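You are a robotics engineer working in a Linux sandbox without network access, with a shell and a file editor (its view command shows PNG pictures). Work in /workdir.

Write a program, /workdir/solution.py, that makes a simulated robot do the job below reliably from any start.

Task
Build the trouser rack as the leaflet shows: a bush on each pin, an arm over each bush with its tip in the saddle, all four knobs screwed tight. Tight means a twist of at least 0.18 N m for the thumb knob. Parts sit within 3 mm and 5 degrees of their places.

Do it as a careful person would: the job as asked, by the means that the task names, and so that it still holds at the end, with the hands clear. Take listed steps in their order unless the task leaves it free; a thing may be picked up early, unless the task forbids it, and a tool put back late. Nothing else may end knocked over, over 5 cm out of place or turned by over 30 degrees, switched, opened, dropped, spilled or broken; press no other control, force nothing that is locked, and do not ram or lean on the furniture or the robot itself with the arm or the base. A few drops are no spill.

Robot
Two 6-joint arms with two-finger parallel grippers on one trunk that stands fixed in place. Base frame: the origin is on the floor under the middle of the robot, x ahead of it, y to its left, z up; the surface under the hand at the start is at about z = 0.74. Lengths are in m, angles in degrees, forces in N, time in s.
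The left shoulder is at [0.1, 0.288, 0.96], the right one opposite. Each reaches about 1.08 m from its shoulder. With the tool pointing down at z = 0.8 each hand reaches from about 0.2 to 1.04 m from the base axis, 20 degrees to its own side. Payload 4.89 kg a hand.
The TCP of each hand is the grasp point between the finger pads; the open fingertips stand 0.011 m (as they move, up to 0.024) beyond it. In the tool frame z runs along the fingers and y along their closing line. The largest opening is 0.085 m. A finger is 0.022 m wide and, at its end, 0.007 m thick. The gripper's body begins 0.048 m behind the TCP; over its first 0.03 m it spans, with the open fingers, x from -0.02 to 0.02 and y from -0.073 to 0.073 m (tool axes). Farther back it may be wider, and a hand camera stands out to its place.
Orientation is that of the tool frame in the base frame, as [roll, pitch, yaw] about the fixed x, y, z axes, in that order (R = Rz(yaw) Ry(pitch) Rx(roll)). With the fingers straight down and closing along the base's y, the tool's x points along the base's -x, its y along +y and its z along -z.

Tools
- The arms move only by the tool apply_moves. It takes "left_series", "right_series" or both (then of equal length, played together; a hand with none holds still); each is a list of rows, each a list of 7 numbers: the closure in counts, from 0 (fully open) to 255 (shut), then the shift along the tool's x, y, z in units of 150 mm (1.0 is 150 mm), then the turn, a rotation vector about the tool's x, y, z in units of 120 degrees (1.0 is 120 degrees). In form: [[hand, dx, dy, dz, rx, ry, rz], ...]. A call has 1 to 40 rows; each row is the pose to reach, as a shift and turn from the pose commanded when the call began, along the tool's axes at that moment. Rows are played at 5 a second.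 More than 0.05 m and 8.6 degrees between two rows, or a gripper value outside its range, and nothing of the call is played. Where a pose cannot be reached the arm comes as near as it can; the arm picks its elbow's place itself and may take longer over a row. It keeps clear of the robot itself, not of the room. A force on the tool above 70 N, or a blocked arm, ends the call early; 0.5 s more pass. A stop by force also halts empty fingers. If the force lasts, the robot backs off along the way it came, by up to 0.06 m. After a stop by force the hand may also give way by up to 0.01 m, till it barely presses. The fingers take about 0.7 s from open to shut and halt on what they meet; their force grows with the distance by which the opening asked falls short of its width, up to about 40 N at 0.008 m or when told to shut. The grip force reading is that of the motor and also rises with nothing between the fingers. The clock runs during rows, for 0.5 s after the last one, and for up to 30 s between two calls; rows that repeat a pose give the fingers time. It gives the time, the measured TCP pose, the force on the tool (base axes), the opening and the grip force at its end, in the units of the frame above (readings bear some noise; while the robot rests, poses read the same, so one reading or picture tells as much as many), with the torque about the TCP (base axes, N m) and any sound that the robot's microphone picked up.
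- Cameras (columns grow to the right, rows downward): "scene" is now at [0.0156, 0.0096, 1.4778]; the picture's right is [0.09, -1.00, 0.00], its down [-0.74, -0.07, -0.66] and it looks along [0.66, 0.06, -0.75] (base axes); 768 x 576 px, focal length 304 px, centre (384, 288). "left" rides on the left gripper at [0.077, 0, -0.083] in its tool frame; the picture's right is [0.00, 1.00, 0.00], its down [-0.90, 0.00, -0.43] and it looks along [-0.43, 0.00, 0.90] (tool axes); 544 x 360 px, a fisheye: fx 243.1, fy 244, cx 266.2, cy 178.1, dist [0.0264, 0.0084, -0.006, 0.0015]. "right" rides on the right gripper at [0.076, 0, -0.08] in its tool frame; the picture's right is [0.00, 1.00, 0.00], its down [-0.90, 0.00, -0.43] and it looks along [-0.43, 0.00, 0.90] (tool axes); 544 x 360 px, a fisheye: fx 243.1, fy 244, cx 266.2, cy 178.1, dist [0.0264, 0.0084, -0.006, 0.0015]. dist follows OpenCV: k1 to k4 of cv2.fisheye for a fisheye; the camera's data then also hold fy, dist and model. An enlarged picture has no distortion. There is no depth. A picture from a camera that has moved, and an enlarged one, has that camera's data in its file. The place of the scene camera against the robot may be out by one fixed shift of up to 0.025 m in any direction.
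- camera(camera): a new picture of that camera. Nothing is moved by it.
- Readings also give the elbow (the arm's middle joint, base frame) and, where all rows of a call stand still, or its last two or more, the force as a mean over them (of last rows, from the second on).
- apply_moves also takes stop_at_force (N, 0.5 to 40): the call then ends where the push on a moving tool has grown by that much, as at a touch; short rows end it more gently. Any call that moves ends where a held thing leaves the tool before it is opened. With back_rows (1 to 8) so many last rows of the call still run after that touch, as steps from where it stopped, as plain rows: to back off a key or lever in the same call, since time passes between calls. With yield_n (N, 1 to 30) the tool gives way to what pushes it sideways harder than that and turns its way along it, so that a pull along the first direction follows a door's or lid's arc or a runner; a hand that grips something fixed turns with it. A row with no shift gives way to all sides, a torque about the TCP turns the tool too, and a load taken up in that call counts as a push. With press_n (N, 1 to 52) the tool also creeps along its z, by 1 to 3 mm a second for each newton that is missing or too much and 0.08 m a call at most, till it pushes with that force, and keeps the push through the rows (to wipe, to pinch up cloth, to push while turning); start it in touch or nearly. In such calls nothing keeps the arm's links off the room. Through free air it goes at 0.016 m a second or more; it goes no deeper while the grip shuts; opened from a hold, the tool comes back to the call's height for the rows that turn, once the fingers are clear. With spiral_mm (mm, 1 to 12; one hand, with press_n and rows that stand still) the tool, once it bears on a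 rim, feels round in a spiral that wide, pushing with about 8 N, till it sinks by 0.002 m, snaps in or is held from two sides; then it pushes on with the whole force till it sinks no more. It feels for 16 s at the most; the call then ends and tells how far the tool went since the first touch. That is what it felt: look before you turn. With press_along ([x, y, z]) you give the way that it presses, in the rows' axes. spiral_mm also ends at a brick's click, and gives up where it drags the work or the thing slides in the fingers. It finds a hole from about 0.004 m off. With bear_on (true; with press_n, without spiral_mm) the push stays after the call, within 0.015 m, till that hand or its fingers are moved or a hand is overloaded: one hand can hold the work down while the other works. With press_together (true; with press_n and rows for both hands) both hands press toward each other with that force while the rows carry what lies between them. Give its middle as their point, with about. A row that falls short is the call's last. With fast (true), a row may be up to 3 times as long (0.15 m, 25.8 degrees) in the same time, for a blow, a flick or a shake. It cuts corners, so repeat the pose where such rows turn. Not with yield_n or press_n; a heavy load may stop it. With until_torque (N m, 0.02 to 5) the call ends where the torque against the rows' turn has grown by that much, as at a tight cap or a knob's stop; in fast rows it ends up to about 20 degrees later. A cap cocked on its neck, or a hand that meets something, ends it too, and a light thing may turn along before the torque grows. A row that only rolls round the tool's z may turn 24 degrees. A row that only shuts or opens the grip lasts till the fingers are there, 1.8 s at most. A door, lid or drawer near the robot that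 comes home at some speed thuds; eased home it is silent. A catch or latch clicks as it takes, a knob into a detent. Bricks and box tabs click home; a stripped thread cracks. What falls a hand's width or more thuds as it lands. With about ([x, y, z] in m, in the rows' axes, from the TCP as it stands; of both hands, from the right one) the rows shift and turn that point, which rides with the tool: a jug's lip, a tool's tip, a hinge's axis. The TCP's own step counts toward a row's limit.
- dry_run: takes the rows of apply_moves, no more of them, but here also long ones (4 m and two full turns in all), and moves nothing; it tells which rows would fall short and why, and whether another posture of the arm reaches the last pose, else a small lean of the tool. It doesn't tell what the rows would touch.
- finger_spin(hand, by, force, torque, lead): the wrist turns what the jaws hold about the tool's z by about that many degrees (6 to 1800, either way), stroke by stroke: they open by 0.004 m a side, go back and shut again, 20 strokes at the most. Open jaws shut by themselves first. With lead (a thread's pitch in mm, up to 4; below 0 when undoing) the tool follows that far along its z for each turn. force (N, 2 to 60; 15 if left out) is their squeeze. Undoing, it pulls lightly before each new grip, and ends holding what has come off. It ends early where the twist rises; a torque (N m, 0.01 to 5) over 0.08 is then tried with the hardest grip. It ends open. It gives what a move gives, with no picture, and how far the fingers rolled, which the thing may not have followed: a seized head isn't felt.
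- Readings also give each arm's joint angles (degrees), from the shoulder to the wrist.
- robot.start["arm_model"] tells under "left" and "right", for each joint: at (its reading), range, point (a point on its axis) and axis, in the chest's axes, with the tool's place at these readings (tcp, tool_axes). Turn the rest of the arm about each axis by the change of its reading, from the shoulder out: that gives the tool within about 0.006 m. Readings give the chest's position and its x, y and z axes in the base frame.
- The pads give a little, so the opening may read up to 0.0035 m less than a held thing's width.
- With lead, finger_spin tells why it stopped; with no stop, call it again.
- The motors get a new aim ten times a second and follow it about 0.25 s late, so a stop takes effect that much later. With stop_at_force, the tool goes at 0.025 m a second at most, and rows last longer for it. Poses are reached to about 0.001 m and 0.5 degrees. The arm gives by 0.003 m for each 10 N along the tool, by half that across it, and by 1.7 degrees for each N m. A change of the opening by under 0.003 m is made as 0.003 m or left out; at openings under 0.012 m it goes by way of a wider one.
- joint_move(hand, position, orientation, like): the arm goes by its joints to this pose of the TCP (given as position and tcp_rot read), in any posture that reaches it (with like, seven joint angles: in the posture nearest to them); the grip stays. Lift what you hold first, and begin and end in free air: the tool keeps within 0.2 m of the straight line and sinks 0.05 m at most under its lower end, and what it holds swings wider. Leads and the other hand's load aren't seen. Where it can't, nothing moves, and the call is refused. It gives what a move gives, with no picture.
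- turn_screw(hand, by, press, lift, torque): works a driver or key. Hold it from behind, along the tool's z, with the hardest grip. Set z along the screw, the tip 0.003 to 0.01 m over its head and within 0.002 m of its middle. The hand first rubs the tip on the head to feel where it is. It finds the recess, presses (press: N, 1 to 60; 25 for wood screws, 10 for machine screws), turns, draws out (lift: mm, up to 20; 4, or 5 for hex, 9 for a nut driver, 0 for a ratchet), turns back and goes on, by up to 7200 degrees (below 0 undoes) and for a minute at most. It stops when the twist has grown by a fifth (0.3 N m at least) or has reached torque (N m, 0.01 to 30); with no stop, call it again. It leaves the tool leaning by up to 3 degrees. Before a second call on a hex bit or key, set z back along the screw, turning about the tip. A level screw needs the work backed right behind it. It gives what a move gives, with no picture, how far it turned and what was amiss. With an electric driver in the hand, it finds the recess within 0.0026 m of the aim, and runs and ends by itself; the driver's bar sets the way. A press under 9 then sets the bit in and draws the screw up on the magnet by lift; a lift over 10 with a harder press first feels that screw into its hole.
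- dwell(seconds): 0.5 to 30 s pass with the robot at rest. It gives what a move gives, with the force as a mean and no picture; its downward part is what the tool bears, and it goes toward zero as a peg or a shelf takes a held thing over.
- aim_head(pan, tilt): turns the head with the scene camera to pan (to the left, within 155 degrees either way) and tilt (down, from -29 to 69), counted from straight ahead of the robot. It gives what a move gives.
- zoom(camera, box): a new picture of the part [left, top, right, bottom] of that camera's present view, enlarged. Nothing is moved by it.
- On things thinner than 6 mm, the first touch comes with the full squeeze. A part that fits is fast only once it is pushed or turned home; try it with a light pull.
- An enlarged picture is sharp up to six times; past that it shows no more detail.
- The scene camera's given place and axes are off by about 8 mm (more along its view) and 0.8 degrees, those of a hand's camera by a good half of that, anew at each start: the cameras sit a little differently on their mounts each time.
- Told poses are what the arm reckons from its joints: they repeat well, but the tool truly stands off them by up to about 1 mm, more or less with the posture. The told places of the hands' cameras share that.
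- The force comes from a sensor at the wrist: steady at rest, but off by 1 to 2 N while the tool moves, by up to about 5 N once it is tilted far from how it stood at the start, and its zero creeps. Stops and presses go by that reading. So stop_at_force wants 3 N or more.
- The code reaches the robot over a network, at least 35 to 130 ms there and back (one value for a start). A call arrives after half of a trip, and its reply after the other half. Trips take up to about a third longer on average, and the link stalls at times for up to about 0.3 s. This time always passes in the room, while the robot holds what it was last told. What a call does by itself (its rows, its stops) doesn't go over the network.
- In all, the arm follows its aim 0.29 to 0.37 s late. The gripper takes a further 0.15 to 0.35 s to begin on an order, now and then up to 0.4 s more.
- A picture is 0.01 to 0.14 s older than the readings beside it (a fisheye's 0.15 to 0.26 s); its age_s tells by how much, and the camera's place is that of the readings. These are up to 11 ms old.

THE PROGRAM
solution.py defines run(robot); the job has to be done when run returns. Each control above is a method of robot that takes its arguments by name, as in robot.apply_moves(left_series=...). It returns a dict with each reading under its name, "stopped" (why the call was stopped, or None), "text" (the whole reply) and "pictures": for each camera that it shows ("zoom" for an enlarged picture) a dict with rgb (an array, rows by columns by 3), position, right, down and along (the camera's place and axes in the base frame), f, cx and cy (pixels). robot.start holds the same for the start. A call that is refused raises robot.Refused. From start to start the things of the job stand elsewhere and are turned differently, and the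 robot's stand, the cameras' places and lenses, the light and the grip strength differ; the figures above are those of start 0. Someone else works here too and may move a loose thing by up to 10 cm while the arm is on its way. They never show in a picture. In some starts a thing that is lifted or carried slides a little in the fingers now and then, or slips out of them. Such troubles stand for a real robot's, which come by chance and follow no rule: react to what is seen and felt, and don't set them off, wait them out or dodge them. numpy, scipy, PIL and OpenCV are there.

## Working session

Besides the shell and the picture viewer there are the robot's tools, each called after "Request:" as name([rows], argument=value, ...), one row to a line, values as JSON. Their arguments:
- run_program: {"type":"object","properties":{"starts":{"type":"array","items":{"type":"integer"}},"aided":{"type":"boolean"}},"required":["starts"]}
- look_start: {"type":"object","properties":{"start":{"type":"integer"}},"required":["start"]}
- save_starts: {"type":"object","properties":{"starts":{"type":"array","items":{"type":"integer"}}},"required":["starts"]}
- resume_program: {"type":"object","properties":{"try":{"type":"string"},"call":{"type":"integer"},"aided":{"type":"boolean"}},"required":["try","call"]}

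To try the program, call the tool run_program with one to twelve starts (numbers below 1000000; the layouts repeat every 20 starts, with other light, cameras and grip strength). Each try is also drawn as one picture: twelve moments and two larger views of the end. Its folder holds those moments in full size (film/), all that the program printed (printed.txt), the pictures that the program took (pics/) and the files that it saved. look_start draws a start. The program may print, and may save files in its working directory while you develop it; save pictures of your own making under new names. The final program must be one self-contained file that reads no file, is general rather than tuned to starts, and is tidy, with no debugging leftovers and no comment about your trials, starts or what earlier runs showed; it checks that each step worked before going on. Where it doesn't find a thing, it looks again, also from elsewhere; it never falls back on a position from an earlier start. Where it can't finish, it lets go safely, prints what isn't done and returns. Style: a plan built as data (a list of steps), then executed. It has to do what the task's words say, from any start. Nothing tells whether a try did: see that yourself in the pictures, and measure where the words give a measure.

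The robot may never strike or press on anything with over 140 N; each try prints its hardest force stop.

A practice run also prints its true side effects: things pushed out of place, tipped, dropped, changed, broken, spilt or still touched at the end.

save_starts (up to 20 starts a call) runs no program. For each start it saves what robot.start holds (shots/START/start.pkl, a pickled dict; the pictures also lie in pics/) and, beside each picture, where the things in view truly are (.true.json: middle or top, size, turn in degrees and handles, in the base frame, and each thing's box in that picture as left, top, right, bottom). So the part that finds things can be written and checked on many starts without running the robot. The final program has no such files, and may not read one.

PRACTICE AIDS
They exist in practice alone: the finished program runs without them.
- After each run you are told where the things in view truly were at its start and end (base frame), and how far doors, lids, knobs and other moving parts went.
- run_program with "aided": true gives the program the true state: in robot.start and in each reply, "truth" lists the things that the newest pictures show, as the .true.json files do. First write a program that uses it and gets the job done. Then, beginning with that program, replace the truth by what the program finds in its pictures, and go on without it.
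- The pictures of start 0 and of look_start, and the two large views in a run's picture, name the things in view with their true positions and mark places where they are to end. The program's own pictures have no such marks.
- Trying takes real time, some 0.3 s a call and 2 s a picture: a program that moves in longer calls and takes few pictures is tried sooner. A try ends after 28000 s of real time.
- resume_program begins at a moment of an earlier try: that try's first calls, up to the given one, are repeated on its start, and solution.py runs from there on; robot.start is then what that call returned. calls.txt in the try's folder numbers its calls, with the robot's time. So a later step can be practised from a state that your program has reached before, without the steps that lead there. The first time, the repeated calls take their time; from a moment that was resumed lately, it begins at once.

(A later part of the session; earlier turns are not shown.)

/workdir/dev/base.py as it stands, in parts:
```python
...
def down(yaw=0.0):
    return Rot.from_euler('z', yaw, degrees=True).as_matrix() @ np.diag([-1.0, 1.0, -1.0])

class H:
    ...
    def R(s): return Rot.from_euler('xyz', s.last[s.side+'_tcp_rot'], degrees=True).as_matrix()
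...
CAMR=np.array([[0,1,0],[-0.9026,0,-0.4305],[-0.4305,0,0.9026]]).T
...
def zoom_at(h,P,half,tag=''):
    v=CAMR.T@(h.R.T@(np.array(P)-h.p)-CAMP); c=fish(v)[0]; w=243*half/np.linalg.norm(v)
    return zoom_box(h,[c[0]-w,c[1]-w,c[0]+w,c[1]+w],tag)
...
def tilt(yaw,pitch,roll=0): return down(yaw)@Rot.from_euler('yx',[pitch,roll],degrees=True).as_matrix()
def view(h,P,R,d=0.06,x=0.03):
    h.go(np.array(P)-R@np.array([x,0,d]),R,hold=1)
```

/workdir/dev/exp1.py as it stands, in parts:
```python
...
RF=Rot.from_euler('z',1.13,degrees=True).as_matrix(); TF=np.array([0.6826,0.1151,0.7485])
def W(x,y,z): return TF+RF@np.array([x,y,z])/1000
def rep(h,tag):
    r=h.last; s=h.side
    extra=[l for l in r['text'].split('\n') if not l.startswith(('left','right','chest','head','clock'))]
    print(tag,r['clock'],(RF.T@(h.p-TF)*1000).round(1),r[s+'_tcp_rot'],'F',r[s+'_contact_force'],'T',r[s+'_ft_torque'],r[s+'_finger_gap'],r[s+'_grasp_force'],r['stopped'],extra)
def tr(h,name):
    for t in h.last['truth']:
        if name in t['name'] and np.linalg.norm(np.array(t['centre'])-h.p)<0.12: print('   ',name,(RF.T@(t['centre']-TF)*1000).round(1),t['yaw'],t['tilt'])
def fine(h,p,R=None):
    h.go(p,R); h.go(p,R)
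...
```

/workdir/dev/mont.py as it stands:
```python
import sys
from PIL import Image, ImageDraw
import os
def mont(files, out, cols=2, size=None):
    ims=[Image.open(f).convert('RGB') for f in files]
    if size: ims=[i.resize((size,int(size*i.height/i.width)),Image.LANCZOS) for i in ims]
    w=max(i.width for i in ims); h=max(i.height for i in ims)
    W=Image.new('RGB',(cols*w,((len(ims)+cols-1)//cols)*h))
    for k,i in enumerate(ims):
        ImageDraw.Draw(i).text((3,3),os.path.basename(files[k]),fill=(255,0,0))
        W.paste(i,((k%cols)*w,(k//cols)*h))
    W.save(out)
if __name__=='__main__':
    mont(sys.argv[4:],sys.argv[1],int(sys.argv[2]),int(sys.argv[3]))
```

Request:
run_program(starts=[0], aided=true)

```text
start 0: the program ran to its end; ended at 260 s after 71 calls; force stops 0; side effects: none; picture: runs/006_start0/film.png
truly, at the start (base frame, m): rack frame middle [0.682, 0.115, 0.775], turned -89.0 degrees; nylon bush middle [0.497, 0.368, 0.752], turned -112.0 degrees; trouser arm middle [0.676, 0.43, 0.762], turned -89.0 degrees; nylon bush middle [0.632, 0.364, 0.756], turned -89.0 degrees; trouser arm middle [0.675, 0.495, 0.762], turned -89.0 degrees; nylon bush middle [0.623, -0.321, 0.756], turned -20.0 degrees; trouser arm middle [0.689, -0.2, 0.762], turned -89.0 degrees; nylon bush middle [0.643, -0.136, 0.756], turned -89.0 degrees; trouser arm middle [0.69, -0.265, 0.762], turned -89.0 degrees; thumb knob middle [0.734, 0.386, 0.756], turned 156.0 degrees; thumb knob middle [0.831, 0.379, 0.756], turned 43.0 degrees; thumb knob middle [0.689, -0.143, 0.756], turned 122.0 degrees; thumb knob middle [0.765, -0.148, 0.756], turned -4.0 degrees; cream work board middle [0.682, 0.115, 0.748], turned -89.0 degrees
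truly, at the end (base frame, m): rack frame middle [0.683, 0.113, 0.775], turned -89.0 degrees; nylon bush middle [0.497, 0.368, 0.752], turned -111.0 degrees; trouser arm middle [0.677, 0.248, 0.788], turned -89.0 degrees; nylon bush middle [0.812, 0.251, 0.786], turned -88.0 degrees; trouser arm middle [0.674, 0.495, 0.762], turned -89.0 degrees; nylon bush middle [0.623, -0.321, 0.756], turned -20.0 degrees; trouser arm middle [0.689, -0.2, 0.762], turned -89.0 degrees; nylon bush middle [0.642, -0.136, 0.756], turned -89.0 degrees; trouser arm middle [0.69, -0.265, 0.762], turned -89.0 degrees; thumb knob middle [0.812, 0.251, 0.803], turned 16.0 degrees; thumb knob middle [0.831, 0.379, 0.756], turned 43.0 degrees; thumb knob middle [0.689, -0.143, 0.756], turned 122.0 degrees; thumb knob middle [0.765, -0.147, 0.756], turned -4.0 degrees; olive lounge shorts middle [0.999, 0.335, 0.77], its own corners (two of the hem, then the upper outer ends) [[1.048, 0.326, 0.741], [1.044, 0.437, 0.741], [0.927, 0.46, 0.744], [0.902, 0.318, 0.743]], the middle of its top edge [0.976, 0.416, 0.741], 19% lying open; cream work board middle [0.682, 0.115, 0.748], turned -89.0 degrees; white lounge t-shirt middle [0.988, 0.018, 0.784], its own corners (two of the hem, then the upper outer ends) [[1.082, 0.026, 0.743], [0.978, 0.0, 0.742], [1.069, 0.147, 0.752], [1.057, -0.042, 0.741]], the middle of its top edge [0.878, 0.05, 0.745], 12% lying open
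[-0.08, -0.07, -0.02] 0.0133 39.7 None []
over 33.1 [ 77.2 135.   78.1] [179.8, -0.1, -178.8] F [0.0, 0.6, -0.8] T [-0.11, -0.07, 0.02] 0.0133 39.8 None []
    arm [ -2.9 135.   64.5] -89.0 1
over 35.0 [ 77.7 134.5  67.2] [179.8, 0.1, -178.8] F [0.1, 1.2, -0.2] T [-0.18, -0.06, 0.0] 0.0133 39.7 None []
down 36.6 [ 77.  134.9  53.5] [179.9, 0.1, -178.8] F [0.5, 1.3, 1.2] T [-0.26, -0.08, -0.01] 0.0133 39.3 stopped in row 1 (left hand): the force on the tool changed by as much as was asked; the commanded pose now lies on the row's line, as far along as the tool got ["stopped in row 1 (left hand): the force on the tool changed by as much as was asked; the commanded pose now lies on the row's line, as far along as the tool got"]
spiral 54.0 [ 72.6 136.   51.3] [179.9, -0.2, -177.2] F [-0.4, 2.7, 9.2] T [-0.24, 0.12, -0.54] 0.0137 40.1 None ['the left tool went since the first touch: [-0.0043, 0.0011, -0.002]']
open 56.2 [ 72.6 136.1  51.3] [-180.0, -0.2, -177.6] F [0.5, 1.3, 0.6] T [-0.17, 0.03, 0.0] 0.0318 0.1 None []
    arm [ -6.9 135.1  39.5] -88.0 0
at 63.8 [ 55.7 270.3  25.4] [-179.8, 0.0, -179.1] F [0.9, 0.5, 0.9] T [-0.09, 0.12, 0.01] 0.0488 0.0 None []
shut 65.2 [ 56.2 270.2  25.5] [-179.8, 0.0, -179.1] F [-0.4, 1.4, 0.6] T [-0.2, -0.07, 0.0] 0.0278 39.7 None []
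up 66.3 [ 56.3 270.5  95.2] [-179.8, 0.0, -179.1] F [0.5, 1.1, -0.2] T [-0.16, 0.07, -0.02] 0.0278 40.0 None []
over 68.8 [132.3 135.   84. ] [-180.0, -0.2, -179.0] F [0.0, 0.8, 0.7] T [-0.13, 0.0, -0.01] 0.0278 40.7 None []
down 70.1 [132.4 134.9  78.7] [-180.0, -0.1, -178.9] F [0.4, 1.1, 1.5] T [-0.19, 0.07, -0.01] 0.0278 39.5 stopped in row 1 (left hand): the force on the tool changed by as much as was asked; the commanded pose now lies on the row's line, as far along as the tool got ["stopped in row 1 (left hand): the force on the tool changed by as much as was asked; the commanded pose now lies on the row's line, as far along as the tool got"]
spin 123.7 [131.4 134.4  77.3] [-179.3, 0.1, -178.5] F [0.3, 1.1, 0.3] T [-0.16, 0.04, -0.01] 0.0414 0.0 None ['fingers rolled: 720.0', 'strokes: 6']
    knob [131.1 134.3  59.5] 162.0 0
spin 192.2 [132.1 134.1  74.1] [-180.0, 0.4, 31.3] F [0.0, 1.0, 0.5] T [-0.15, -0.02, 0.0] 0.0411 0.0 None ['fingers rolled: 1050.0', 'strokes: 7']
    knob [131.1 133.3  56.5] -164.0 0
spin 257.4 [132.  133.6  72.3] [-179.5, 0.2, 31.0] F [0.4, 0.8, 0.0] T [-0.12, 0.04, 0.0] 0.0411 0.1 None ['fingers rolled: 900.0', 'strokes: 6']
    knob [132.1 133.3  54.5] 16.0 0
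```

```bash
cd /workdir; head -14 runs/006_start0/printed.txt | cut -c1-170; f=(runs/006_start0/pics/*zoom.png); echo ${#f[@]}; python3 dev/mont.py /tmp/m.png 7 270 "${f[@]}"
```

```text
at 8.2 [-44.9 250.7  28.9] [-179.6, -0.1, -179.3] F [-0.3, 0.9, 0.2] T [-0.12, -0.05, -0.01] 0.0318 0.2 None []
shut 9.9 [-44.9 250.5  28.9] [-179.7, 0.4, -179.3] F [-0.3, 0.7, 0.0] T [-0.11, -0.05, 0.0] 0.0141 39.4 None []
up 11.1 [-44.8 250.5  98.6] [-179.7, 0.4, -179.3] F [-0.1, 1.2, -0.5] T [-0.18, -0.04, -0.04] 0.0141 40.0 None []
over 15.7 [132.  134.   86.6] [179.9, 0.0, -178.8] F [-0.4, 1.2, 0.6] T [-0.18, -0.03, 0.01] 0.0141 40.1 None []
down 17.9 [132.2 134.8  58.9] [179.9, 0.0, -178.8] F [0.6, 1.1, 1.0] T [-0.17, 0.05, 0.01] 0.0141 39.6 stopped in row 1 (left hand): the force on the tool changed by as m
open 19.2 [132.1 134.7  58.9] [179.9, 0.0, -178.8] F [0.8, 0.9, 0.6] T [-0.13, 0.11, 0.01] 0.0314 0.1 None []
    bush [131.1 134.3  37.5] -88.0 0
at 26.8 [ 79.4 316.2  27.5] [-180.0, 0.1, -178.8] F [0.2, 1.4, 0.1] T [-0.19, 0.02, -0.01] 0.0314 0.1 None []
shut 28.4 [ 79.5 316.2  27.5] [-180.0, 0.1, -178.8] F [0.3, 1.3, 0.7] T [-0.15, 0.06, 0.01] 0.0137 39.7 None []
up 30.1 [ 79.  316.   97.4] [-180.0, 0.2, -178.8] F [0.0, 0.5, -0.9] T [-0.08, -0.07, -0.02] 0.0133 39.7 None []
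over 33.1 [ 77.2 135.   78.1] [179.8, -0.1, -178.8] F [0.0, 0.6, -0.8] T [-0.11, -0.07, 0.02] 0.0133 39.8 None []
    arm [ -2.9 135.   64.5] -89.0 1
over 35.0 [ 77.7 134.5  67.2] [179.8, 0.1, -178.8] F [0.1, 1.2, -0.2] T [-0.18, -0.06, 0.0] 0.0133 39.7 None []
down 36.6 [ 77.  134.9  53.5] [179.9, 0.1, -178.8] F [0.5, 1.3, 1.2] T [-0.26, -0.08, -0.01] 0.0133 39.3 stopped in row 1 (left hand): the force on the tool changed by as
26
```

View /tmp/m.png

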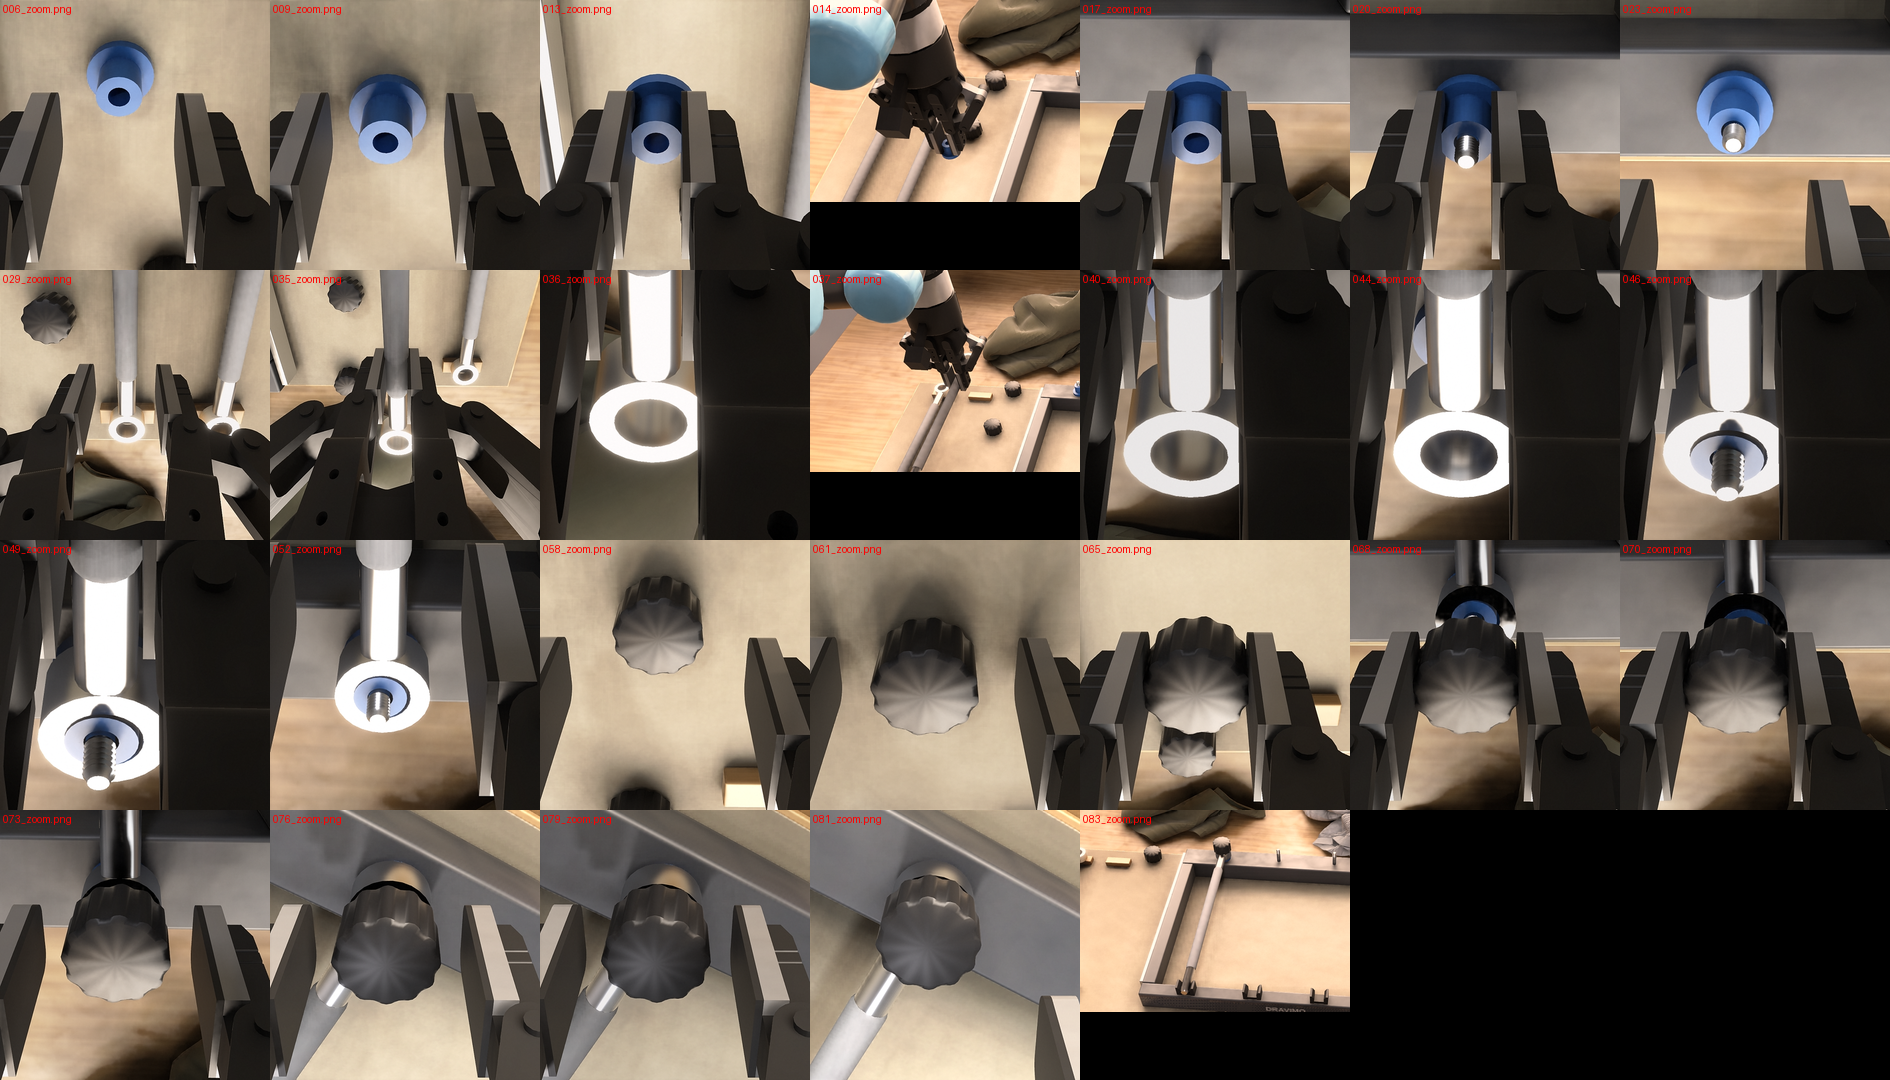

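```bash
cd /workdir; tail -16 runs/006_start0/calls.txt
cat dev/base.py dev/exp1.py > solution.py; cat >> solution.py <<'EOF'
def run(robot):
    L=H(robot,'left'); t0=time.time()
    def rows(g,a,step=24):
        n=int(np.ceil(abs(a)/step)); return [[g,0,0,0,0,0,a*k/n/120] for k in range(1,n+1)]
    def call(tag,r,**k):
        L.last=robot.apply_moves(left_series=r,**k); x=L.last
        print(tag,x['clock'],(RF.T@(L.p-TF)*1000).round(1),x['left_joint angles'][-1],x['left_contact_force'],x['left_ft_torque'][2],x['left_finger_gap'],(x['stopped'] or '')[:90]); return x['stopped']
    call('first',rows(255,160),press_n=3); tr(L,'knob')
    for i in range(10):
        call('back',[[125,0,0,0,0,0,0]]+rows(125,-330)+[[255,0,0,0,0,0,-330/120]])
        r=rows(255,330)
        for q in r: q[3]=q[6]*120/360*0.001/0.15
        s=call('turn',r,until_torque=0.12); tr(L,'knob')
        if s: break
    print(time.time()-t0)
    call('back',[[125,0,0,0,0,0,0]]+rows(125,-60)+[[255,0,0,0,0,0,-60/120]])
    for i in range(14):
        call('step',rows(255,5)*3)
        if abs(L.last['left_ft_torque'][2])>0.7: break
    tr(L,'knob'); rep(L,'end'); print(L.last['truth'][0])
EOF
```

```text
56 66.3 s zoom
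57 67.9 s apply_moves
58 68.8 s apply_moves
59 68.8 s zoom
60 70.1 s apply_moves
61 70.1 s zoom
62 123.7 s finger_spin
63 123.7 s zoom
64 192.2 s finger_spin
65 192.3 s zoom
66 257.4 s finger_spin
67 257.4 s zoom
68 258.5 s apply_moves
69 258.6 s zoom
70 259.9 s apply_moves
71 260.0 s zoom
```

Request:
resume_program(try="006_start0", call=60, aided=true)

```text
start 0: the program ran to its end; ended at 171 s after 32 calls; force stops 0; side effects: tr knob0 is still touched; picture: runs/007_start0/film.png
truly, at the start (base frame, m): rack frame middle [0.682, 0.115, 0.775], turned -89.0 degrees; nylon bush middle [0.497, 0.368, 0.752], turned -112.0 degrees; trouser arm middle [0.676, 0.43, 0.762], turned -89.0 degrees; nylon bush middle [0.632, 0.364, 0.756], turned -89.0 degrees; trouser arm middle [0.675, 0.495, 0.762], turned -89.0 degrees; nylon bush middle [0.623, -0.321, 0.756], turned -20.0 degrees; trouser arm middle [0.689, -0.2, 0.762], turned -89.0 degrees; nylon bush middle [0.643, -0.136, 0.756], turned -89.0 degrees; trouser arm middle [0.69, -0.265, 0.762], turned -89.0 degrees; thumb knob middle [0.734, 0.386, 0.756], turned 156.0 degrees; thumb knob middle [0.831, 0.379, 0.756], turned 43.0 degrees; thumb knob middle [0.689, -0.143, 0.756], turned 122.0 degrees; thumb knob middle [0.765, -0.148, 0.756], turned -4.0 degrees; cream work board middle [0.682, 0.115, 0.748], turned -89.0 degrees
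truly, at the end (base frame, m): rack frame middle [0.683, 0.115, 0.775], turned -89.0 degrees; nylon bush middle [0.497, 0.368, 0.752], turned -111.0 degrees; trouser arm middle [0.678, 0.25, 0.788], turned -89.0 degrees; nylon bush middle [0.813, 0.253, 0.786], turned -88.0 degrees; trouser arm middle [0.675, 0.495, 0.762], turned -89.0 degrees; nylon bush middle [0.623, -0.321, 0.756], turned -20.0 degrees; trouser arm middle [0.689, -0.2, 0.762], turned -89.0 degrees; nylon bush middle [0.642, -0.136, 0.756], turned -89.0 degrees; trouser arm middle [0.69, -0.265, 0.762], turned -89.0 degrees; thumb knob middle [0.812, 0.253, 0.803], turned 3.0 degrees; thumb knob middle [0.831, 0.379, 0.756], turned 43.0 degrees; thumb knob middle [0.689, -0.143, 0.756], turned 122.0 degrees; thumb knob middle [0.765, -0.147, 0.756], turned -4.0 degrees; cream work board middle [0.682, 0.115, 0.748], turned -89.0 degrees; olive lounge shorts middle [0.999, 0.335, 0.77], its own corners (two of the hem, then the upper outer ends) [[1.048, 0.326, 0.741], [1.044, 0.437, 0.741], [0.927, 0.46, 0.744], [0.902, 0.318, 0.743]], the middle of its top edge [0.976, 0.416, 0.741], 19% lying open; white lounge t-shirt middle [0.988, 0.018, 0.784], its own corners (two of the hem, then the upper outer ends) [[1.082, 0.026, 0.743], [0.978, 0.0, 0.742], [1.069, 0.147, 0.752], [1.057, -0.042, 0.741]], the middle of its top edge [0.878, 0.05, 0.745], 12% lying open
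 
turn 92.0 [129.8 134.4  77. ] -156.7 [-4.8, 0.3, 1.2] 0.02 0.0266 
    knob [132.1 135.3  59.5] 66.0 0
back 97.7 [132.  135.1  76.9] 173.5 [0.0, 0.5, 0.7] 0.02 0.0274 
turn 101.2 [132.1 135.1  76. ] -156.3 [-0.5, 0.8, 0.1] 0.03 0.0274 
    knob [132.1 135.3  58.5] 96.0 0
back 107.2 [132.1 135.1  76.1] 173.7 [0.1, 1.9, 1.1] 0.0 0.0274 
turn 111.6 [132.3 135.2  75. ] -156.4 [0.4, 1.2, 0.8] 0.02 0.0274 
    knob [132.1 135.3  57.5] 126.0 0
back 116.9 [132.4 135.2  74.9] 173.6 [0.9, 1.8, 0.3] -0.02 0.0274 
turn 121.2 [132.5 135.3  74.1] -156.5 [0.3, 0.6, 0.9] 0.03 0.0274 
    knob [132.1 135.3  56.5] 156.0 0
back 127.4 [132.6 135.3  73.9] 173.7 [0.4, 1.2, 0.5] -0.01 0.0274 
turn 131.7 [132.6 135.3  72.9] -156.3 [0.5, 0.9, 0.9] 0.02 0.0274 
    knob [132.1 135.3  55.5] -174.0 0
back 137.1 [132.5 135.2  73.1] 173.7 [0.3, 1.4, 0.4] 0.0 0.0274 
turn 141.0 [132.2 135.2  72.2] -156.3 [0.0, 1.3, -0.1] 0.03 0.0274 
    knob [132.1 135.3  55.5] -144.0 0
back 146.5 [132.3 135.1  72.1] 173.6 [-0.6, 0.9, 0.0] -0.02 0.0274 
turn 148.9 [132.1 135.   71.5] -10.8 [0.4, 1.3, 0.6] -0.08 0.0266 stopped in row 10 (left hand): the torque grew by the amount asked; the commanded pose is 
    knob [132.1 135.3  54.5] 32.0 0
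235.66294479370117
back 152.0 [132.2 134.9  71.7] 55.2 [0.7, 0.8, 1.1] 0.04 0.0266 
step 153.4 [132.2 134.9  71.7] 50.4 [-0.8, 1.0, 1.8] 0.17 0.0266 
step 154.7 [132.1 134.9  71.7] 45.6 [1.0, 0.8, 0.2] 0.18 0.0266 
step 156.0 [132.1 134.9  71.7] 40.6 [0.1, 0.5, 0.9] 0.26 0.0274 
step 157.3 [132.2 134.9  71.7] 35.7 [1.1, 1.2, 0.1] 0.27 0.0274 
step 158.7 [132.2 134.9  71.7] 30.9 [0.9, 1.6, 0.3] 0.37 0.0274 
step 160.0 [132.2 134.9  71.7] 25.8 [0.0, 0.6, 0.3] 0.38 0.0274 
step 161.3 [132.3 134.9  71.6] 21.0 [0.8, -0.4, 0.5] 0.38 0.0274 
step 162.6 [132.3 134.9  71.6] 16.1 [0.8, 0.1, 0.8] 0.36 0.0278 
step 163.9 [132.3 134.9  71.5] 11.0 [0.4, 2.1, 0.4] 0.34 0.0281 
step 165.2 [132.4 134.9  71.5] 5.8 [0.0, 1.5, 0.5] 0.29 0.0281 
step 166.6 [132.4 134.9  71.4] 0.5 [0.3, -0.2, 0.6] 0.13 0.0281 
step 167.9 [132.4 134.9  71.4] -4.8 [1.1, 0.2, 0.1] -0.03 0.0278 
step 169.2 [132.4 134.8  71.4] -9.2 [0.5, 1.0, 0.1] 0.24 0.0274 
step 170.5 [132.2 134.9  71.4] -13.9 [0.3, 0.7, 0.6] 0.37 0.0278 
    knob [132.1 135.3  54.5] 3.0 0
end 170.5 [132.2 134.9  71.4] [179.8, 0.2, 163.5] F [0.3, 0.7, 0.6] T [0.13, -0.16, 0.37] 0.0278 40.0 None []
{'name': 'rack frame', 'centre': [0.683, 0.115, 0.775], 'size': [0.412, 0.3, 0.054], 'yaw': -89.0, 'tilt': 0, 'foot_top_z': [0.748, 0.802]}
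```

```bash
cd /workdir; df -h . | tail -1
cat dev/base.py dev/exp1.py > solution.py; cat >> solution.py <<'EOF'
def run(robot):
    for side,P0,other in (('right',W(132,-45,100),[0.5,0.55,1.05]),):
        h=H(robot,side); o=H(robot,'left'); o.go(other,down())
        aim=[h.p,h.R]
        def go(p,R,tag,step=0.045,hold=0,**kw):
            R0=aim[1]; d=R0.T@(p-aim[0]); rv=Rot.from_matrix(R0.T@R).as_rotvec(degrees=True)
            n=int(max(1,np.ceil(np.linalg.norm(d)/step),np.ceil(np.linalg.norm(rv)/8)))
            rows=[[0,*(d*k/n/0.15),*(rv*k/n/120)] for k in range(1,n+1)]; rows+=[rows[-1]]*hold
            h.last=robot.apply_moves(**{side+'_series':[[float(v) for v in r] for r in rows]},**kw); aim[:]=[p,R]; show(tag)
        def show(tag): print(tag,h.last['clock'],((h.p-aim[0])*1000).round(1),Rot.from_matrix(h.R@aim[1].T).as_rotvec(degrees=True).round(2),h.last['stopped'] or '')
        def cam():
            p=robot.zoom(camera=side,box=[200,100,300,200])['pictures']['zoom']; Rt=Rot.from_matrix(np.c_[p['right'],p['down'],p['along']]@CAMR.T).as_matrix()
            print('  cam',((p['position']-Rt@[0.0768,0,-0.0838]-aim[0])*1000).round(1),Rot.from_matrix(Rt@aim[1].T).as_rotvec(degrees=True).round(2))
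        def dw(n):
            cam()
            for i in range(n): h.last=robot.dwell(seconds=0.5); show('  dw'); cam()
        for P in (P0,W(100,-135,100)):
            go(P,down(),'big'); dw(3)
            for d in ([.5,0,0],[1,0,0],[2,0,0],[1.5,0,0],[1,0,0],[0,0,0],[0,.5,0],[0,1,0],[0,.5,0],[0,0,0],[0,0,-10],[0,0,-25]):
                go(P+np.array(d)/1000,down(),str(d))
            go(P+[-.02,-.045,0],down(),'side'); dw(1); go(P,down(),'back'); dw(1);  go(P-[0,0,.02],down(),'down',stop_at_force=4); dw(1)
EOF
```

```text
/dev/vda        252G  1.6G   80G   2% /
```

Request:
run_program(starts=[0], aided=true)

```text
start 0: the program ran to its end; ended at 49 s after 65 calls; force stops 0; side effects: none; picture: runs/008_start0/film.png
truly, at the start (base frame, m): rack frame middle [0.682, 0.115, 0.775], turned -89.0 degrees; nylon bush middle [0.497, 0.368, 0.752], turned -112.0 degrees; trouser arm middle [0.676, 0.43, 0.762], turned -89.0 degrees; nylon bush middle [0.632, 0.364, 0.756], turned -89.0 degrees; trouser arm middle [0.675, 0.495, 0.762], turned -89.0 degrees; nylon bush middle [0.623, -0.321, 0.756], turned -20.0 degrees; trouser arm middle [0.689, -0.2, 0.762], turned -89.0 degrees; nylon bush middle [0.643, -0.136, 0.756], turned -89.0 degrees; trouser arm middle [0.69, -0.265, 0.762], turned -89.0 degrees; thumb knob middle [0.734, 0.386, 0.756], turned 156.0 degrees; thumb knob middle [0.831, 0.379, 0.756], turned 43.0 degrees; thumb knob middle [0.689, -0.143, 0.756], turned 122.0 degrees; thumb knob middle [0.765, -0.148, 0.756], turned -4.0 degrees; cream work board middle [0.682, 0.115, 0.748], turned -89.0 degrees
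truly, at the end (base frame, m): rack frame middle [0.682, 0.115, 0.775], turned -89.0 degrees; nylon bush middle [0.497, 0.368, 0.752], turned -112.0 degrees; trouser arm middle [0.676, 0.43, 0.762], turned -89.0 degrees; nylon bush middle [0.632, 0.364, 0.756], turned -89.0 degrees; trouser arm middle [0.675, 0.495, 0.762], turned -89.0 degrees; nylon bush middle [0.623, -0.321, 0.756], turned -20.0 degrees; trouser arm middle [0.689, -0.2, 0.762], turned -89.0 degrees; nylon bush middle [0.643, -0.136, 0.756], turned -89.0 degrees; trouser arm middle [0.69, -0.265, 0.762], turned -89.0 degrees; thumb knob middle [0.734, 0.386, 0.756], turned 156.0 degrees; thumb knob middle [0.831, 0.379, 0.756], turned 43.0 degrees; thumb knob middle [0.689, -0.143, 0.756], turned 122.0 degrees; thumb knob middle [0.765, -0.148, 0.756], turned -4.0 degrees; cream work board middle [0.682, 0.115, 0.748], turned -89.0 degrees; white lounge t-shirt middle [0.988, 0.018, 0.784], its own corners (two of the hem, then the upper outer ends) [[1.082, 0.026, 0.743], [0.978, 0.0, 0.742], [1.069, 0.147, 0.752], [1.057, -0.042, 0.741]], the middle of its top edge [0.878, 0.05, 0.745], 12% lying open; rack leaflet middle [1.005, -0.299, 0.873], turned -88.0 degrees
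 -0.7 -0.1] [ 0.1 -0.  -0. ] 
[1.5, 0, 0] 11.2 [ 0.2 -0.6 -0.2] [ 0.1 -0.  -0. ] 
[1, 0, 0] 12.1 [ 0.  -0.7  0. ] [ 0.1 -0.  -0. ] 
[0, 0, 0] 13.1 [-0.3 -0.8 -0.1] [ 0.1 -0.  -0. ] 
[0, 0.5, 0] 14.0 [-0.1 -0.5  0.2] [ 0.1 -0.  -0. ] 
[0, 1, 0] 14.9 [-0.1 -1.   0.2] [ 0.1 -0.  -0. ] 
[0, 0.5, 0] 15.8 [-0.1 -0.5  0.2] [ 0.1 -0.  -0. ] 
[0, 0, 0] 16.7 [ 0.1 -0.9 -0.1] [ 0.1 -0.  -0. ] 
[0, 0, -10] 17.6 [ 0.  -1.  -0.2] [ 0.1 -0.  -0. ] 
[0, 0, -25] 18.6 [ 0.  -0.9  0.2] [ 0.1 -0.  -0. ] 
side 19.7 [ 0.1 -0.5 -0.5] [ 0.1 -0.1  0. ] 
  cam [ 1.2 -0.8 -3. ] [ 0.17 -0.06 -0.07]
  dw 20.8 [ 0.2 -0.3 -0.2] [ 0.1 -0.  -0. ] 
  cam [ 1.3 -0.6 -3. ] [ 0.1  -0.03 -0.06]
back 22.0 [ 0.  -0.7  0.3] [ 0. -0. -0.] 
  cam [ 1.1 -1.  -2.5] [ 0.05 -0.01 -0.08]
  dw 23.1 [ 0.  -0.7  0.3] [ 0.1 -0.  -0. ] 
  cam [ 1.2 -1.2 -2.3] [ 0.12 -0.04 -0.08]
down 24.6 [ 0.1 -0.9 -0.5] [ 0.1 -0.  -0. ] 
  cam [ 1.2 -1.2 -3.1] [ 0.1  -0.03 -0.05]
  dw 25.7 [ 0.2 -0.9 -0.3] [ 0.1 -0.  -0. ] 
  cam [ 1.2 -1.2 -2.8] [ 0.11 -0.04 -0.05]
big 27.1 [-0.5 -0.7 -0.4] [ 0.2 -0.1  0. ] 
  cam [ 1.  -1.2 -3. ] [ 0.22 -0.09 -0.07]
  dw 28.2 [-0.5 -0.3 -0.3] [ 0.1 -0.  -0. ] 
  cam [ 0.8 -0.7 -3.3] [ 0.1  -0.03 -0.08]
  dw 29.3 [-0.5 -0.3 -0.3] [ 0.1 -0.  -0. ] 
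  cam [ 0.8 -0.7 -3.2] [ 0.1  -0.04 -0.08]
  dw 30.4 [-0.5 -0.3 -0.3] [ 0.1 -0.  -0. ] 
  cam [ 0.8 -0.7 -3.2] [ 0.1  -0.04 -0.08]
[0.5, 0, 0] 31.3 [ 0.1 -0.4 -0.5] [ 0.1 -0.  -0. ] 
[1, 0, 0] 32.3 [-0.4 -0.3 -0.5] [ 0.1 -0.  -0. ] 
[2, 0, 0] 33.2 [0.6 0.  0. ] [ 0.1 -0.  -0. ] 
[1.5, 0, 0] 34.1 [-0.2 -0.2 -0.4] [ 0.1 -0.  -0. ] 
[1, 0, 0] 35.0 [ 0.3 -0.1 -0.2] [ 0.1 -0.  -0. ] 
[0, 0, 0] 36.0 [ 0.2 -0.3  0. ] [ 0.1 -0.  -0. ] 
[0, 0.5, 0] 36.9 [ 0.2 -0.9  0.1] [ 0.1 -0.  -0. ] 
[0, 1, 0] 37.8 [ 0.5 -0.2 -0.3] [ 0.1 -0.  -0. ] 
[0, 0.5, 0] 38.7 [ 0.2 -0.6 -0.3] [ 0.1 -0.  -0. ] 
[0, 0, 0] 39.6 [ 0.2 -0.1 -0.2] [ 0.1 -0.  -0. ] 
[0, 0, -10] 40.5 [ 0.3 -0.3  0.2] [ 0.1 -0.1  0. ] 
[0, 0, -25] 41.5 [-0.  -0.2 -0.3] [ 0.1 -0.  -0. ] 
side 42.6 [ 0.1 -0.3 -0.4] [ 0.2 -0.1  0. ] 
  cam [ 1.1 -0.6 -3. ] [ 0.19 -0.11 -0.06]
  dw 43.7 [ 0.1 -0.4 -0.4] [ 0.1 -0.  -0. ] 
  cam [ 1.1 -0.5 -3. ] [ 0.11 -0.04 -0.05]
back 44.9 [-0.2 -0.1 -0.1] [ 0. -0. -0.] 
  cam [ 0.6 -0.3 -2.8] [ 0.05  0.02 -0.05]
  dw 46.0 [-0.1 -0.4  0.1] [ 0.1 -0.  -0. ] 
  cam [ 1.  -0.8 -2.4] [ 0.1  -0.05 -0.08]
down 47.5 [-0.  -0.2  0.1] [ 0.1 -0.  -0. ] 
  cam [ 1.4 -0.8 -2.5] [ 0.12 -0.01 -0.05]
  dw 48.6 [ 0.1 -0.2  0.3] [ 0.1 -0.  -0. ] 
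  cam [ 1.4 -0.8 -2.3] [ 0.13 -0.03 -0.06]
```

```bash
cd /workdir
cat dev/base.py dev/exp1.py > solution.py; cat >> solution.py <<'EOF'
def run(robot):
    L=H(robot,'left'); R=H(robot,'right'); D=down(1.13)
    R.go([0.5,-0.5,1.05],down())
    def probe(tag,x,y,z0,z1):
        for dx,dy in ((3,0),(0,-3),(-2,0),(0,2),(1.4,0),(-1.4,0),(0,1.4),(0,-1.4),(.8,0),(-.8,0),(0,.8),(0,-.8),(0,0)):
            L.go(W(x+dx,y+dy,z0),D,hold=2); a=RF.T@(L.p-TF)*1000
            L.go(W(x+dx,y+dy,z1),stop_at_force=4); b=RF.T@(L.p-TF)*1000
            print(tag,(a[:2]-[x,y]).round(1),(b-[x,y,0]).round(1),L.last['left_contact_force'],bool(L.last['stopped']))
            if dx or dy: L.go(W(b[0],b[1],z0))
    b=np.array([0.6326,0.3641,0.7485])
    L.go(b+[0,0,0.07],D,grip=160); fine(L,b+[0,0,0.029],D)
    L.go(L.p,grip=255); L.go(L.p+[0,0,0.07])
    probe('bush',132,135,54+29+3,30+29-2)
    L.go(L.p,grip=160); L.go(L.p+[0,0,0.05])
    d=55
    L.go(W(134.8-d,315.3,80),D); fine(L,W(134.8-d,315.3,4+23.5),D)
    L.go(L.p,grip=255); L.go(L.p+[0,0,0.07]); L.go(W(132-d,135,80),D); L.go(W(132-d,135,46.6+6+13.5+3),D)
    probe('arm',132-d,135,46.6+6+13.5+3,51)
    L.go(L.p,grip=160); L.go(L.p+[0,0,0.05])
    k=W(56.5,270.1,0)
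    L.go(k+[0,0,0.1],D,grip=110); fine(L,k+[0,0,0.026],D)
    L.go(L.p,grip=255); L.go(L.p+[0,0,0.07])
    L.go([0.6,0.1,1.0],tilt(0,0,75)); K=L.p+L.R@[0,0,0.026]; print(L.R[:,2])
    view(R,K,tilt(90,20),0.12,0.0); zoom_at(R,K,0.03); print(R.R[:,2]); R.go([0.5,-0.5,1.05],down())
    L.go(W(132,135,130),D)
    probe('knob',132,135,54+26+3,72)
EOF
python3 -c "
exec(open('dev/base.py').read())
print(tilt(0,0,75)[:,2],tilt(90,20)[:,2],tilt(90,-20)[:,2])"
```

```text
[ 0.         -0.96592583 -0.25881905] [-7.59437276e-17 -3.42020143e-01 -9.39692621e-01] [ 7.59437276e-17  3.42020143e-01 -9.39692621e-01]
```

```bash
cd /workdir; sed -i 's/view(R,K,tilt(90,20),0.12,0.0)/R.go([0.6,-0.3,1.08],tilt(90,-45)); view(R,K,tilt(90,-45),0.14,0.0)/' solution.py
```

```text
(no output)
```

Request:
run_program(starts=[0], aided=true)

```text
start 0: the program ran to its end; ended at 185 s after 142 calls; force stops 0; side effects: tr knob0 is still touched; picture: runs/009_start0/film.png
truly, at the start (base frame, m): rack frame middle [0.682, 0.115, 0.775], turned -89.0 degrees; nylon bush middle [0.497, 0.368, 0.752], turned -112.0 degrees; trouser arm middle [0.676, 0.43, 0.762], turned -89.0 degrees; nylon bush middle [0.632, 0.364, 0.756], turned -89.0 degrees; trouser arm middle [0.675, 0.495, 0.762], turned -89.0 degrees; nylon bush middle [0.623, -0.321, 0.756], turned -20.0 degrees; trouser arm middle [0.689, -0.2, 0.762], turned -89.0 degrees; nylon bush middle [0.643, -0.136, 0.756], turned -89.0 degrees; trouser arm middle [0.69, -0.265, 0.762], turned -89.0 degrees; thumb knob middle [0.734, 0.386, 0.756], turned 156.0 degrees; thumb knob middle [0.831, 0.379, 0.756], turned 43.0 degrees; thumb knob middle [0.689, -0.143, 0.756], turned 122.0 degrees; thumb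 knob middle [0.765, -0.148, 0.756], turned -4.0 degrees; cream work board middle [0.682, 0.115, 0.748], turned -89.0 degrees
truly, at the end (base frame, m): rack frame middle [0.682, 0.115, 0.775], turned -89.0 degrees; nylon bush middle [0.497, 0.368, 0.752], turned -111.0 degrees; trouser arm middle [0.677, 0.25, 0.791], turned -89.0 degrees; nylon bush middle [0.812, 0.252, 0.786], turned -95.0 degrees; trouser arm middle [0.675, 0.495, 0.762], turned -89.0 degrees; nylon bush middle [0.623, -0.321, 0.756], turned -20.0 degrees; trouser arm middle [0.689, -0.2, 0.762], turned -89.0 degrees; nylon bush middle [0.643, -0.136, 0.756], turned -89.0 degrees; trouser arm middle [0.69, -0.265, 0.762], turned -89.0 degrees; thumb knob middle [0.812, 0.253, 0.809], turned 167.0 degrees; thumb knob middle [0.831, 0.379, 0.756], turned 43.0 degrees; thumb knob middle [0.689, -0.143, 0.756], turned 122.0 degrees; thumb knob middle [0.765, -0.148, 0.756], turned -4.0 degrees; cream work board middle [0.683, 0.115, 0.748], turned -89.0 degrees; olive lounge shorts middle [0.999, 0.335, 0.77], its own corners (two of the hem, then the upper outer ends) [[1.048, 0.326, 0.741], [1.044, 0.437, 0.741], [0.927, 0.46, 0.744], [0.902, 0.318, 0.743]], the middle of its top edge [0.976, 0.416, 0.741], 19% lying open; white lounge t-shirt middle [0.988, 0.018, 0.784], its own corners (two of the hem, then the upper outer ends) [[1.082, 0.026, 0.743], [0.978, 0.0, 0.742], [1.069, 0.147, 0.752], [1.057, -0.042, 0.741]], the middle of its top edge [0.878, 0.05, 0.745], 12% lying open
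bush [ 2.3 -0. ] [ 2.1 -0.7 82.1] [0.2, 1.1, 1.1] True
bush [ 0.5 -2.4] [ 0.5 -2.3 82.1] [0.4, 0.6, 1.6] True
bush [-2.   0.1] [-2.1 -0.  82. ] [0.1, 0.4, 1.6] True
bush [-0.3  1.3] [-0.5  1.9 81.9] [-0.1, 0.6, 2.0] True
bush [1.8 0.3] [ 1.8  0.2 81.8] [-0.5, 1.1, 2.1] True
bush [-1.5 -0.2] [-1.2 -0.3 81.8] [-0.3, 1.3, 1.8] True
bush [-0.5  1.7] [-0.5  1.5 81.7] [0.1, 0.5, 1.7] True
bush [-0.2 -1.4] [ 0.6 -1.1 81. ] [0.1, 1.5, 0.6] True
bush [0.2 0. ] [ 1.  -0.2 58. ] [0.3, 0.6, 0.7] True
bush [-0.2 -0.2] [-0.3  0.4 70.9] [0.1, 1.1, -0.1] True
bush [-0.   0.5] [ 0.1  0.6 74.7] [0.6, -0.1, 0.6] True
bush [-0.  -0.6] [ 0.1 -0.6 57.6] [0.7, 0.9, 1.7] False
bush [ 0.8 -0.6] [-0.1  0.3 57.9] [0.4, 0.8, 2.0] True
arm [ 3.5 -0.9] [ 3.9 -0.8 65.7] [0.4, 1.1, 0.2] True
arm [-0.1 -2.4] [ 0.4 -2.5 63.7] [0.0, 0.8, 0.9] True
arm [-1.7  0. ] [-1.9 -0.1 62.2] [0.0, 0.9, -1.3] True
arm [-0.1  2.1] [-0.4  1.7 64. ] [0.4, 0.2, -0.2] True
arm [1.6 0.6] [ 1.7  0.6 63.3] [-0.2, 1.3, 1.9] True
arm [-1.8 -1. ] [-1.4  0.1 57.4] [-0.2, 1.0, -0.4] True
arm [-0.7  0.9] [ 0.6  0.9 58. ] [-0.4, 0.1, 0.2] True
arm [-0.1 -0.6] [ 0.2 -0.6 57.8] [0.1, 1.8, 1.7] True
arm [ 0.6 -0.5] [ 0.6 -0.5 61.7] [-1.0, 1.3, -0.7] True
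arm [ 0.1 -0.2] [-0.7  0.3 57.5] [0.4, 0.5, 1.8] True
arm [0.5 0.5] [-0.   0.5 57.6] [0.4, 1.0, 1.4] True
arm [ 0.3 -0.2] [ 0.8 -0.8 57.3] [-0.7, 1.3, 2.1] True
arm [0.3 0.3] [-0.1 -0.2 57.2] [0.4, 1.0, 1.4] True
[ 0.0005 -0.9655 -0.2605]
[-0.0037  0.7059 -0.7083]
knob [ 2.7 -0. ] [ 2.8 -0.2 79.3] [-0.3, 0.7, 1.9] True
knob [-0.4 -3. ] [-0.2 -3.2 79.2] [0.6, 1.1, 1.3] True
knob [-1.9  0.5] [-1.4  0.6 78.1] [-0.1, 3.2, -4.2] True
knob [-0.1  2. ] [ 0.6  2.5 78.4] [-0.6, 0.7, -2.2] True
knob [1.9 0.2] [ 1.8  0.1 78.1] [-0.7, 1.9, -0.4] True
knob [-0.8 -0.1] [-1.2  0.2 78.4] [1.3, 1.5, -8.3] True
knob [-0.5  0.6] [-0.3  2.  78.4] [-0.7, 0.1, -7.9] True
knob [ 1.2 -0.3] [ 0.5 -0.8 78.5] [0.2, 1.5, -7.6] True
knob [-0.1 -1.1] [ 0.7 -0.1 78.7] [-1.1, -0.2, -7.1] True
knob [-0.3  0.5] [-0.4  0.  78.7] [-0.1, 0.8, -6.3] True
knob [-0.9  0.2] [ 0.5  1.1 78.6] [0.0, 0.0, -8.1] True
knob [0.8 0.2] [ 0.5 -0.1 78.6] [0.3, 1.7, -8.2] True
knob [-0.1 -0.4] [ 0.5  0.  78.8] [0.6, 0.4, -7.0] True
```

```bash
cd /workdir
cat dev/base.py dev/exp1.py > solution.py; cat >> solution.py <<'EOF'
def run(robot):
    L=H(robot,'left'); L.grip=160
    for P in (W(132,135,42),W(-140,135,42)):
        view(L,P,tilt(-90,-25),0.07,0); zoom_at(L,P,0.03); tr(L,'arm')
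        L.go(L.p+[0,0,0.05])
    view(L,P,tilt(0,-25),0.07,0); zoom_at(L,P,0.03); print(L.last['truth'])
EOF
grep -n zoom runs/009_start0/calls.txt
```

```text
102:102 134.4 s zoom
```

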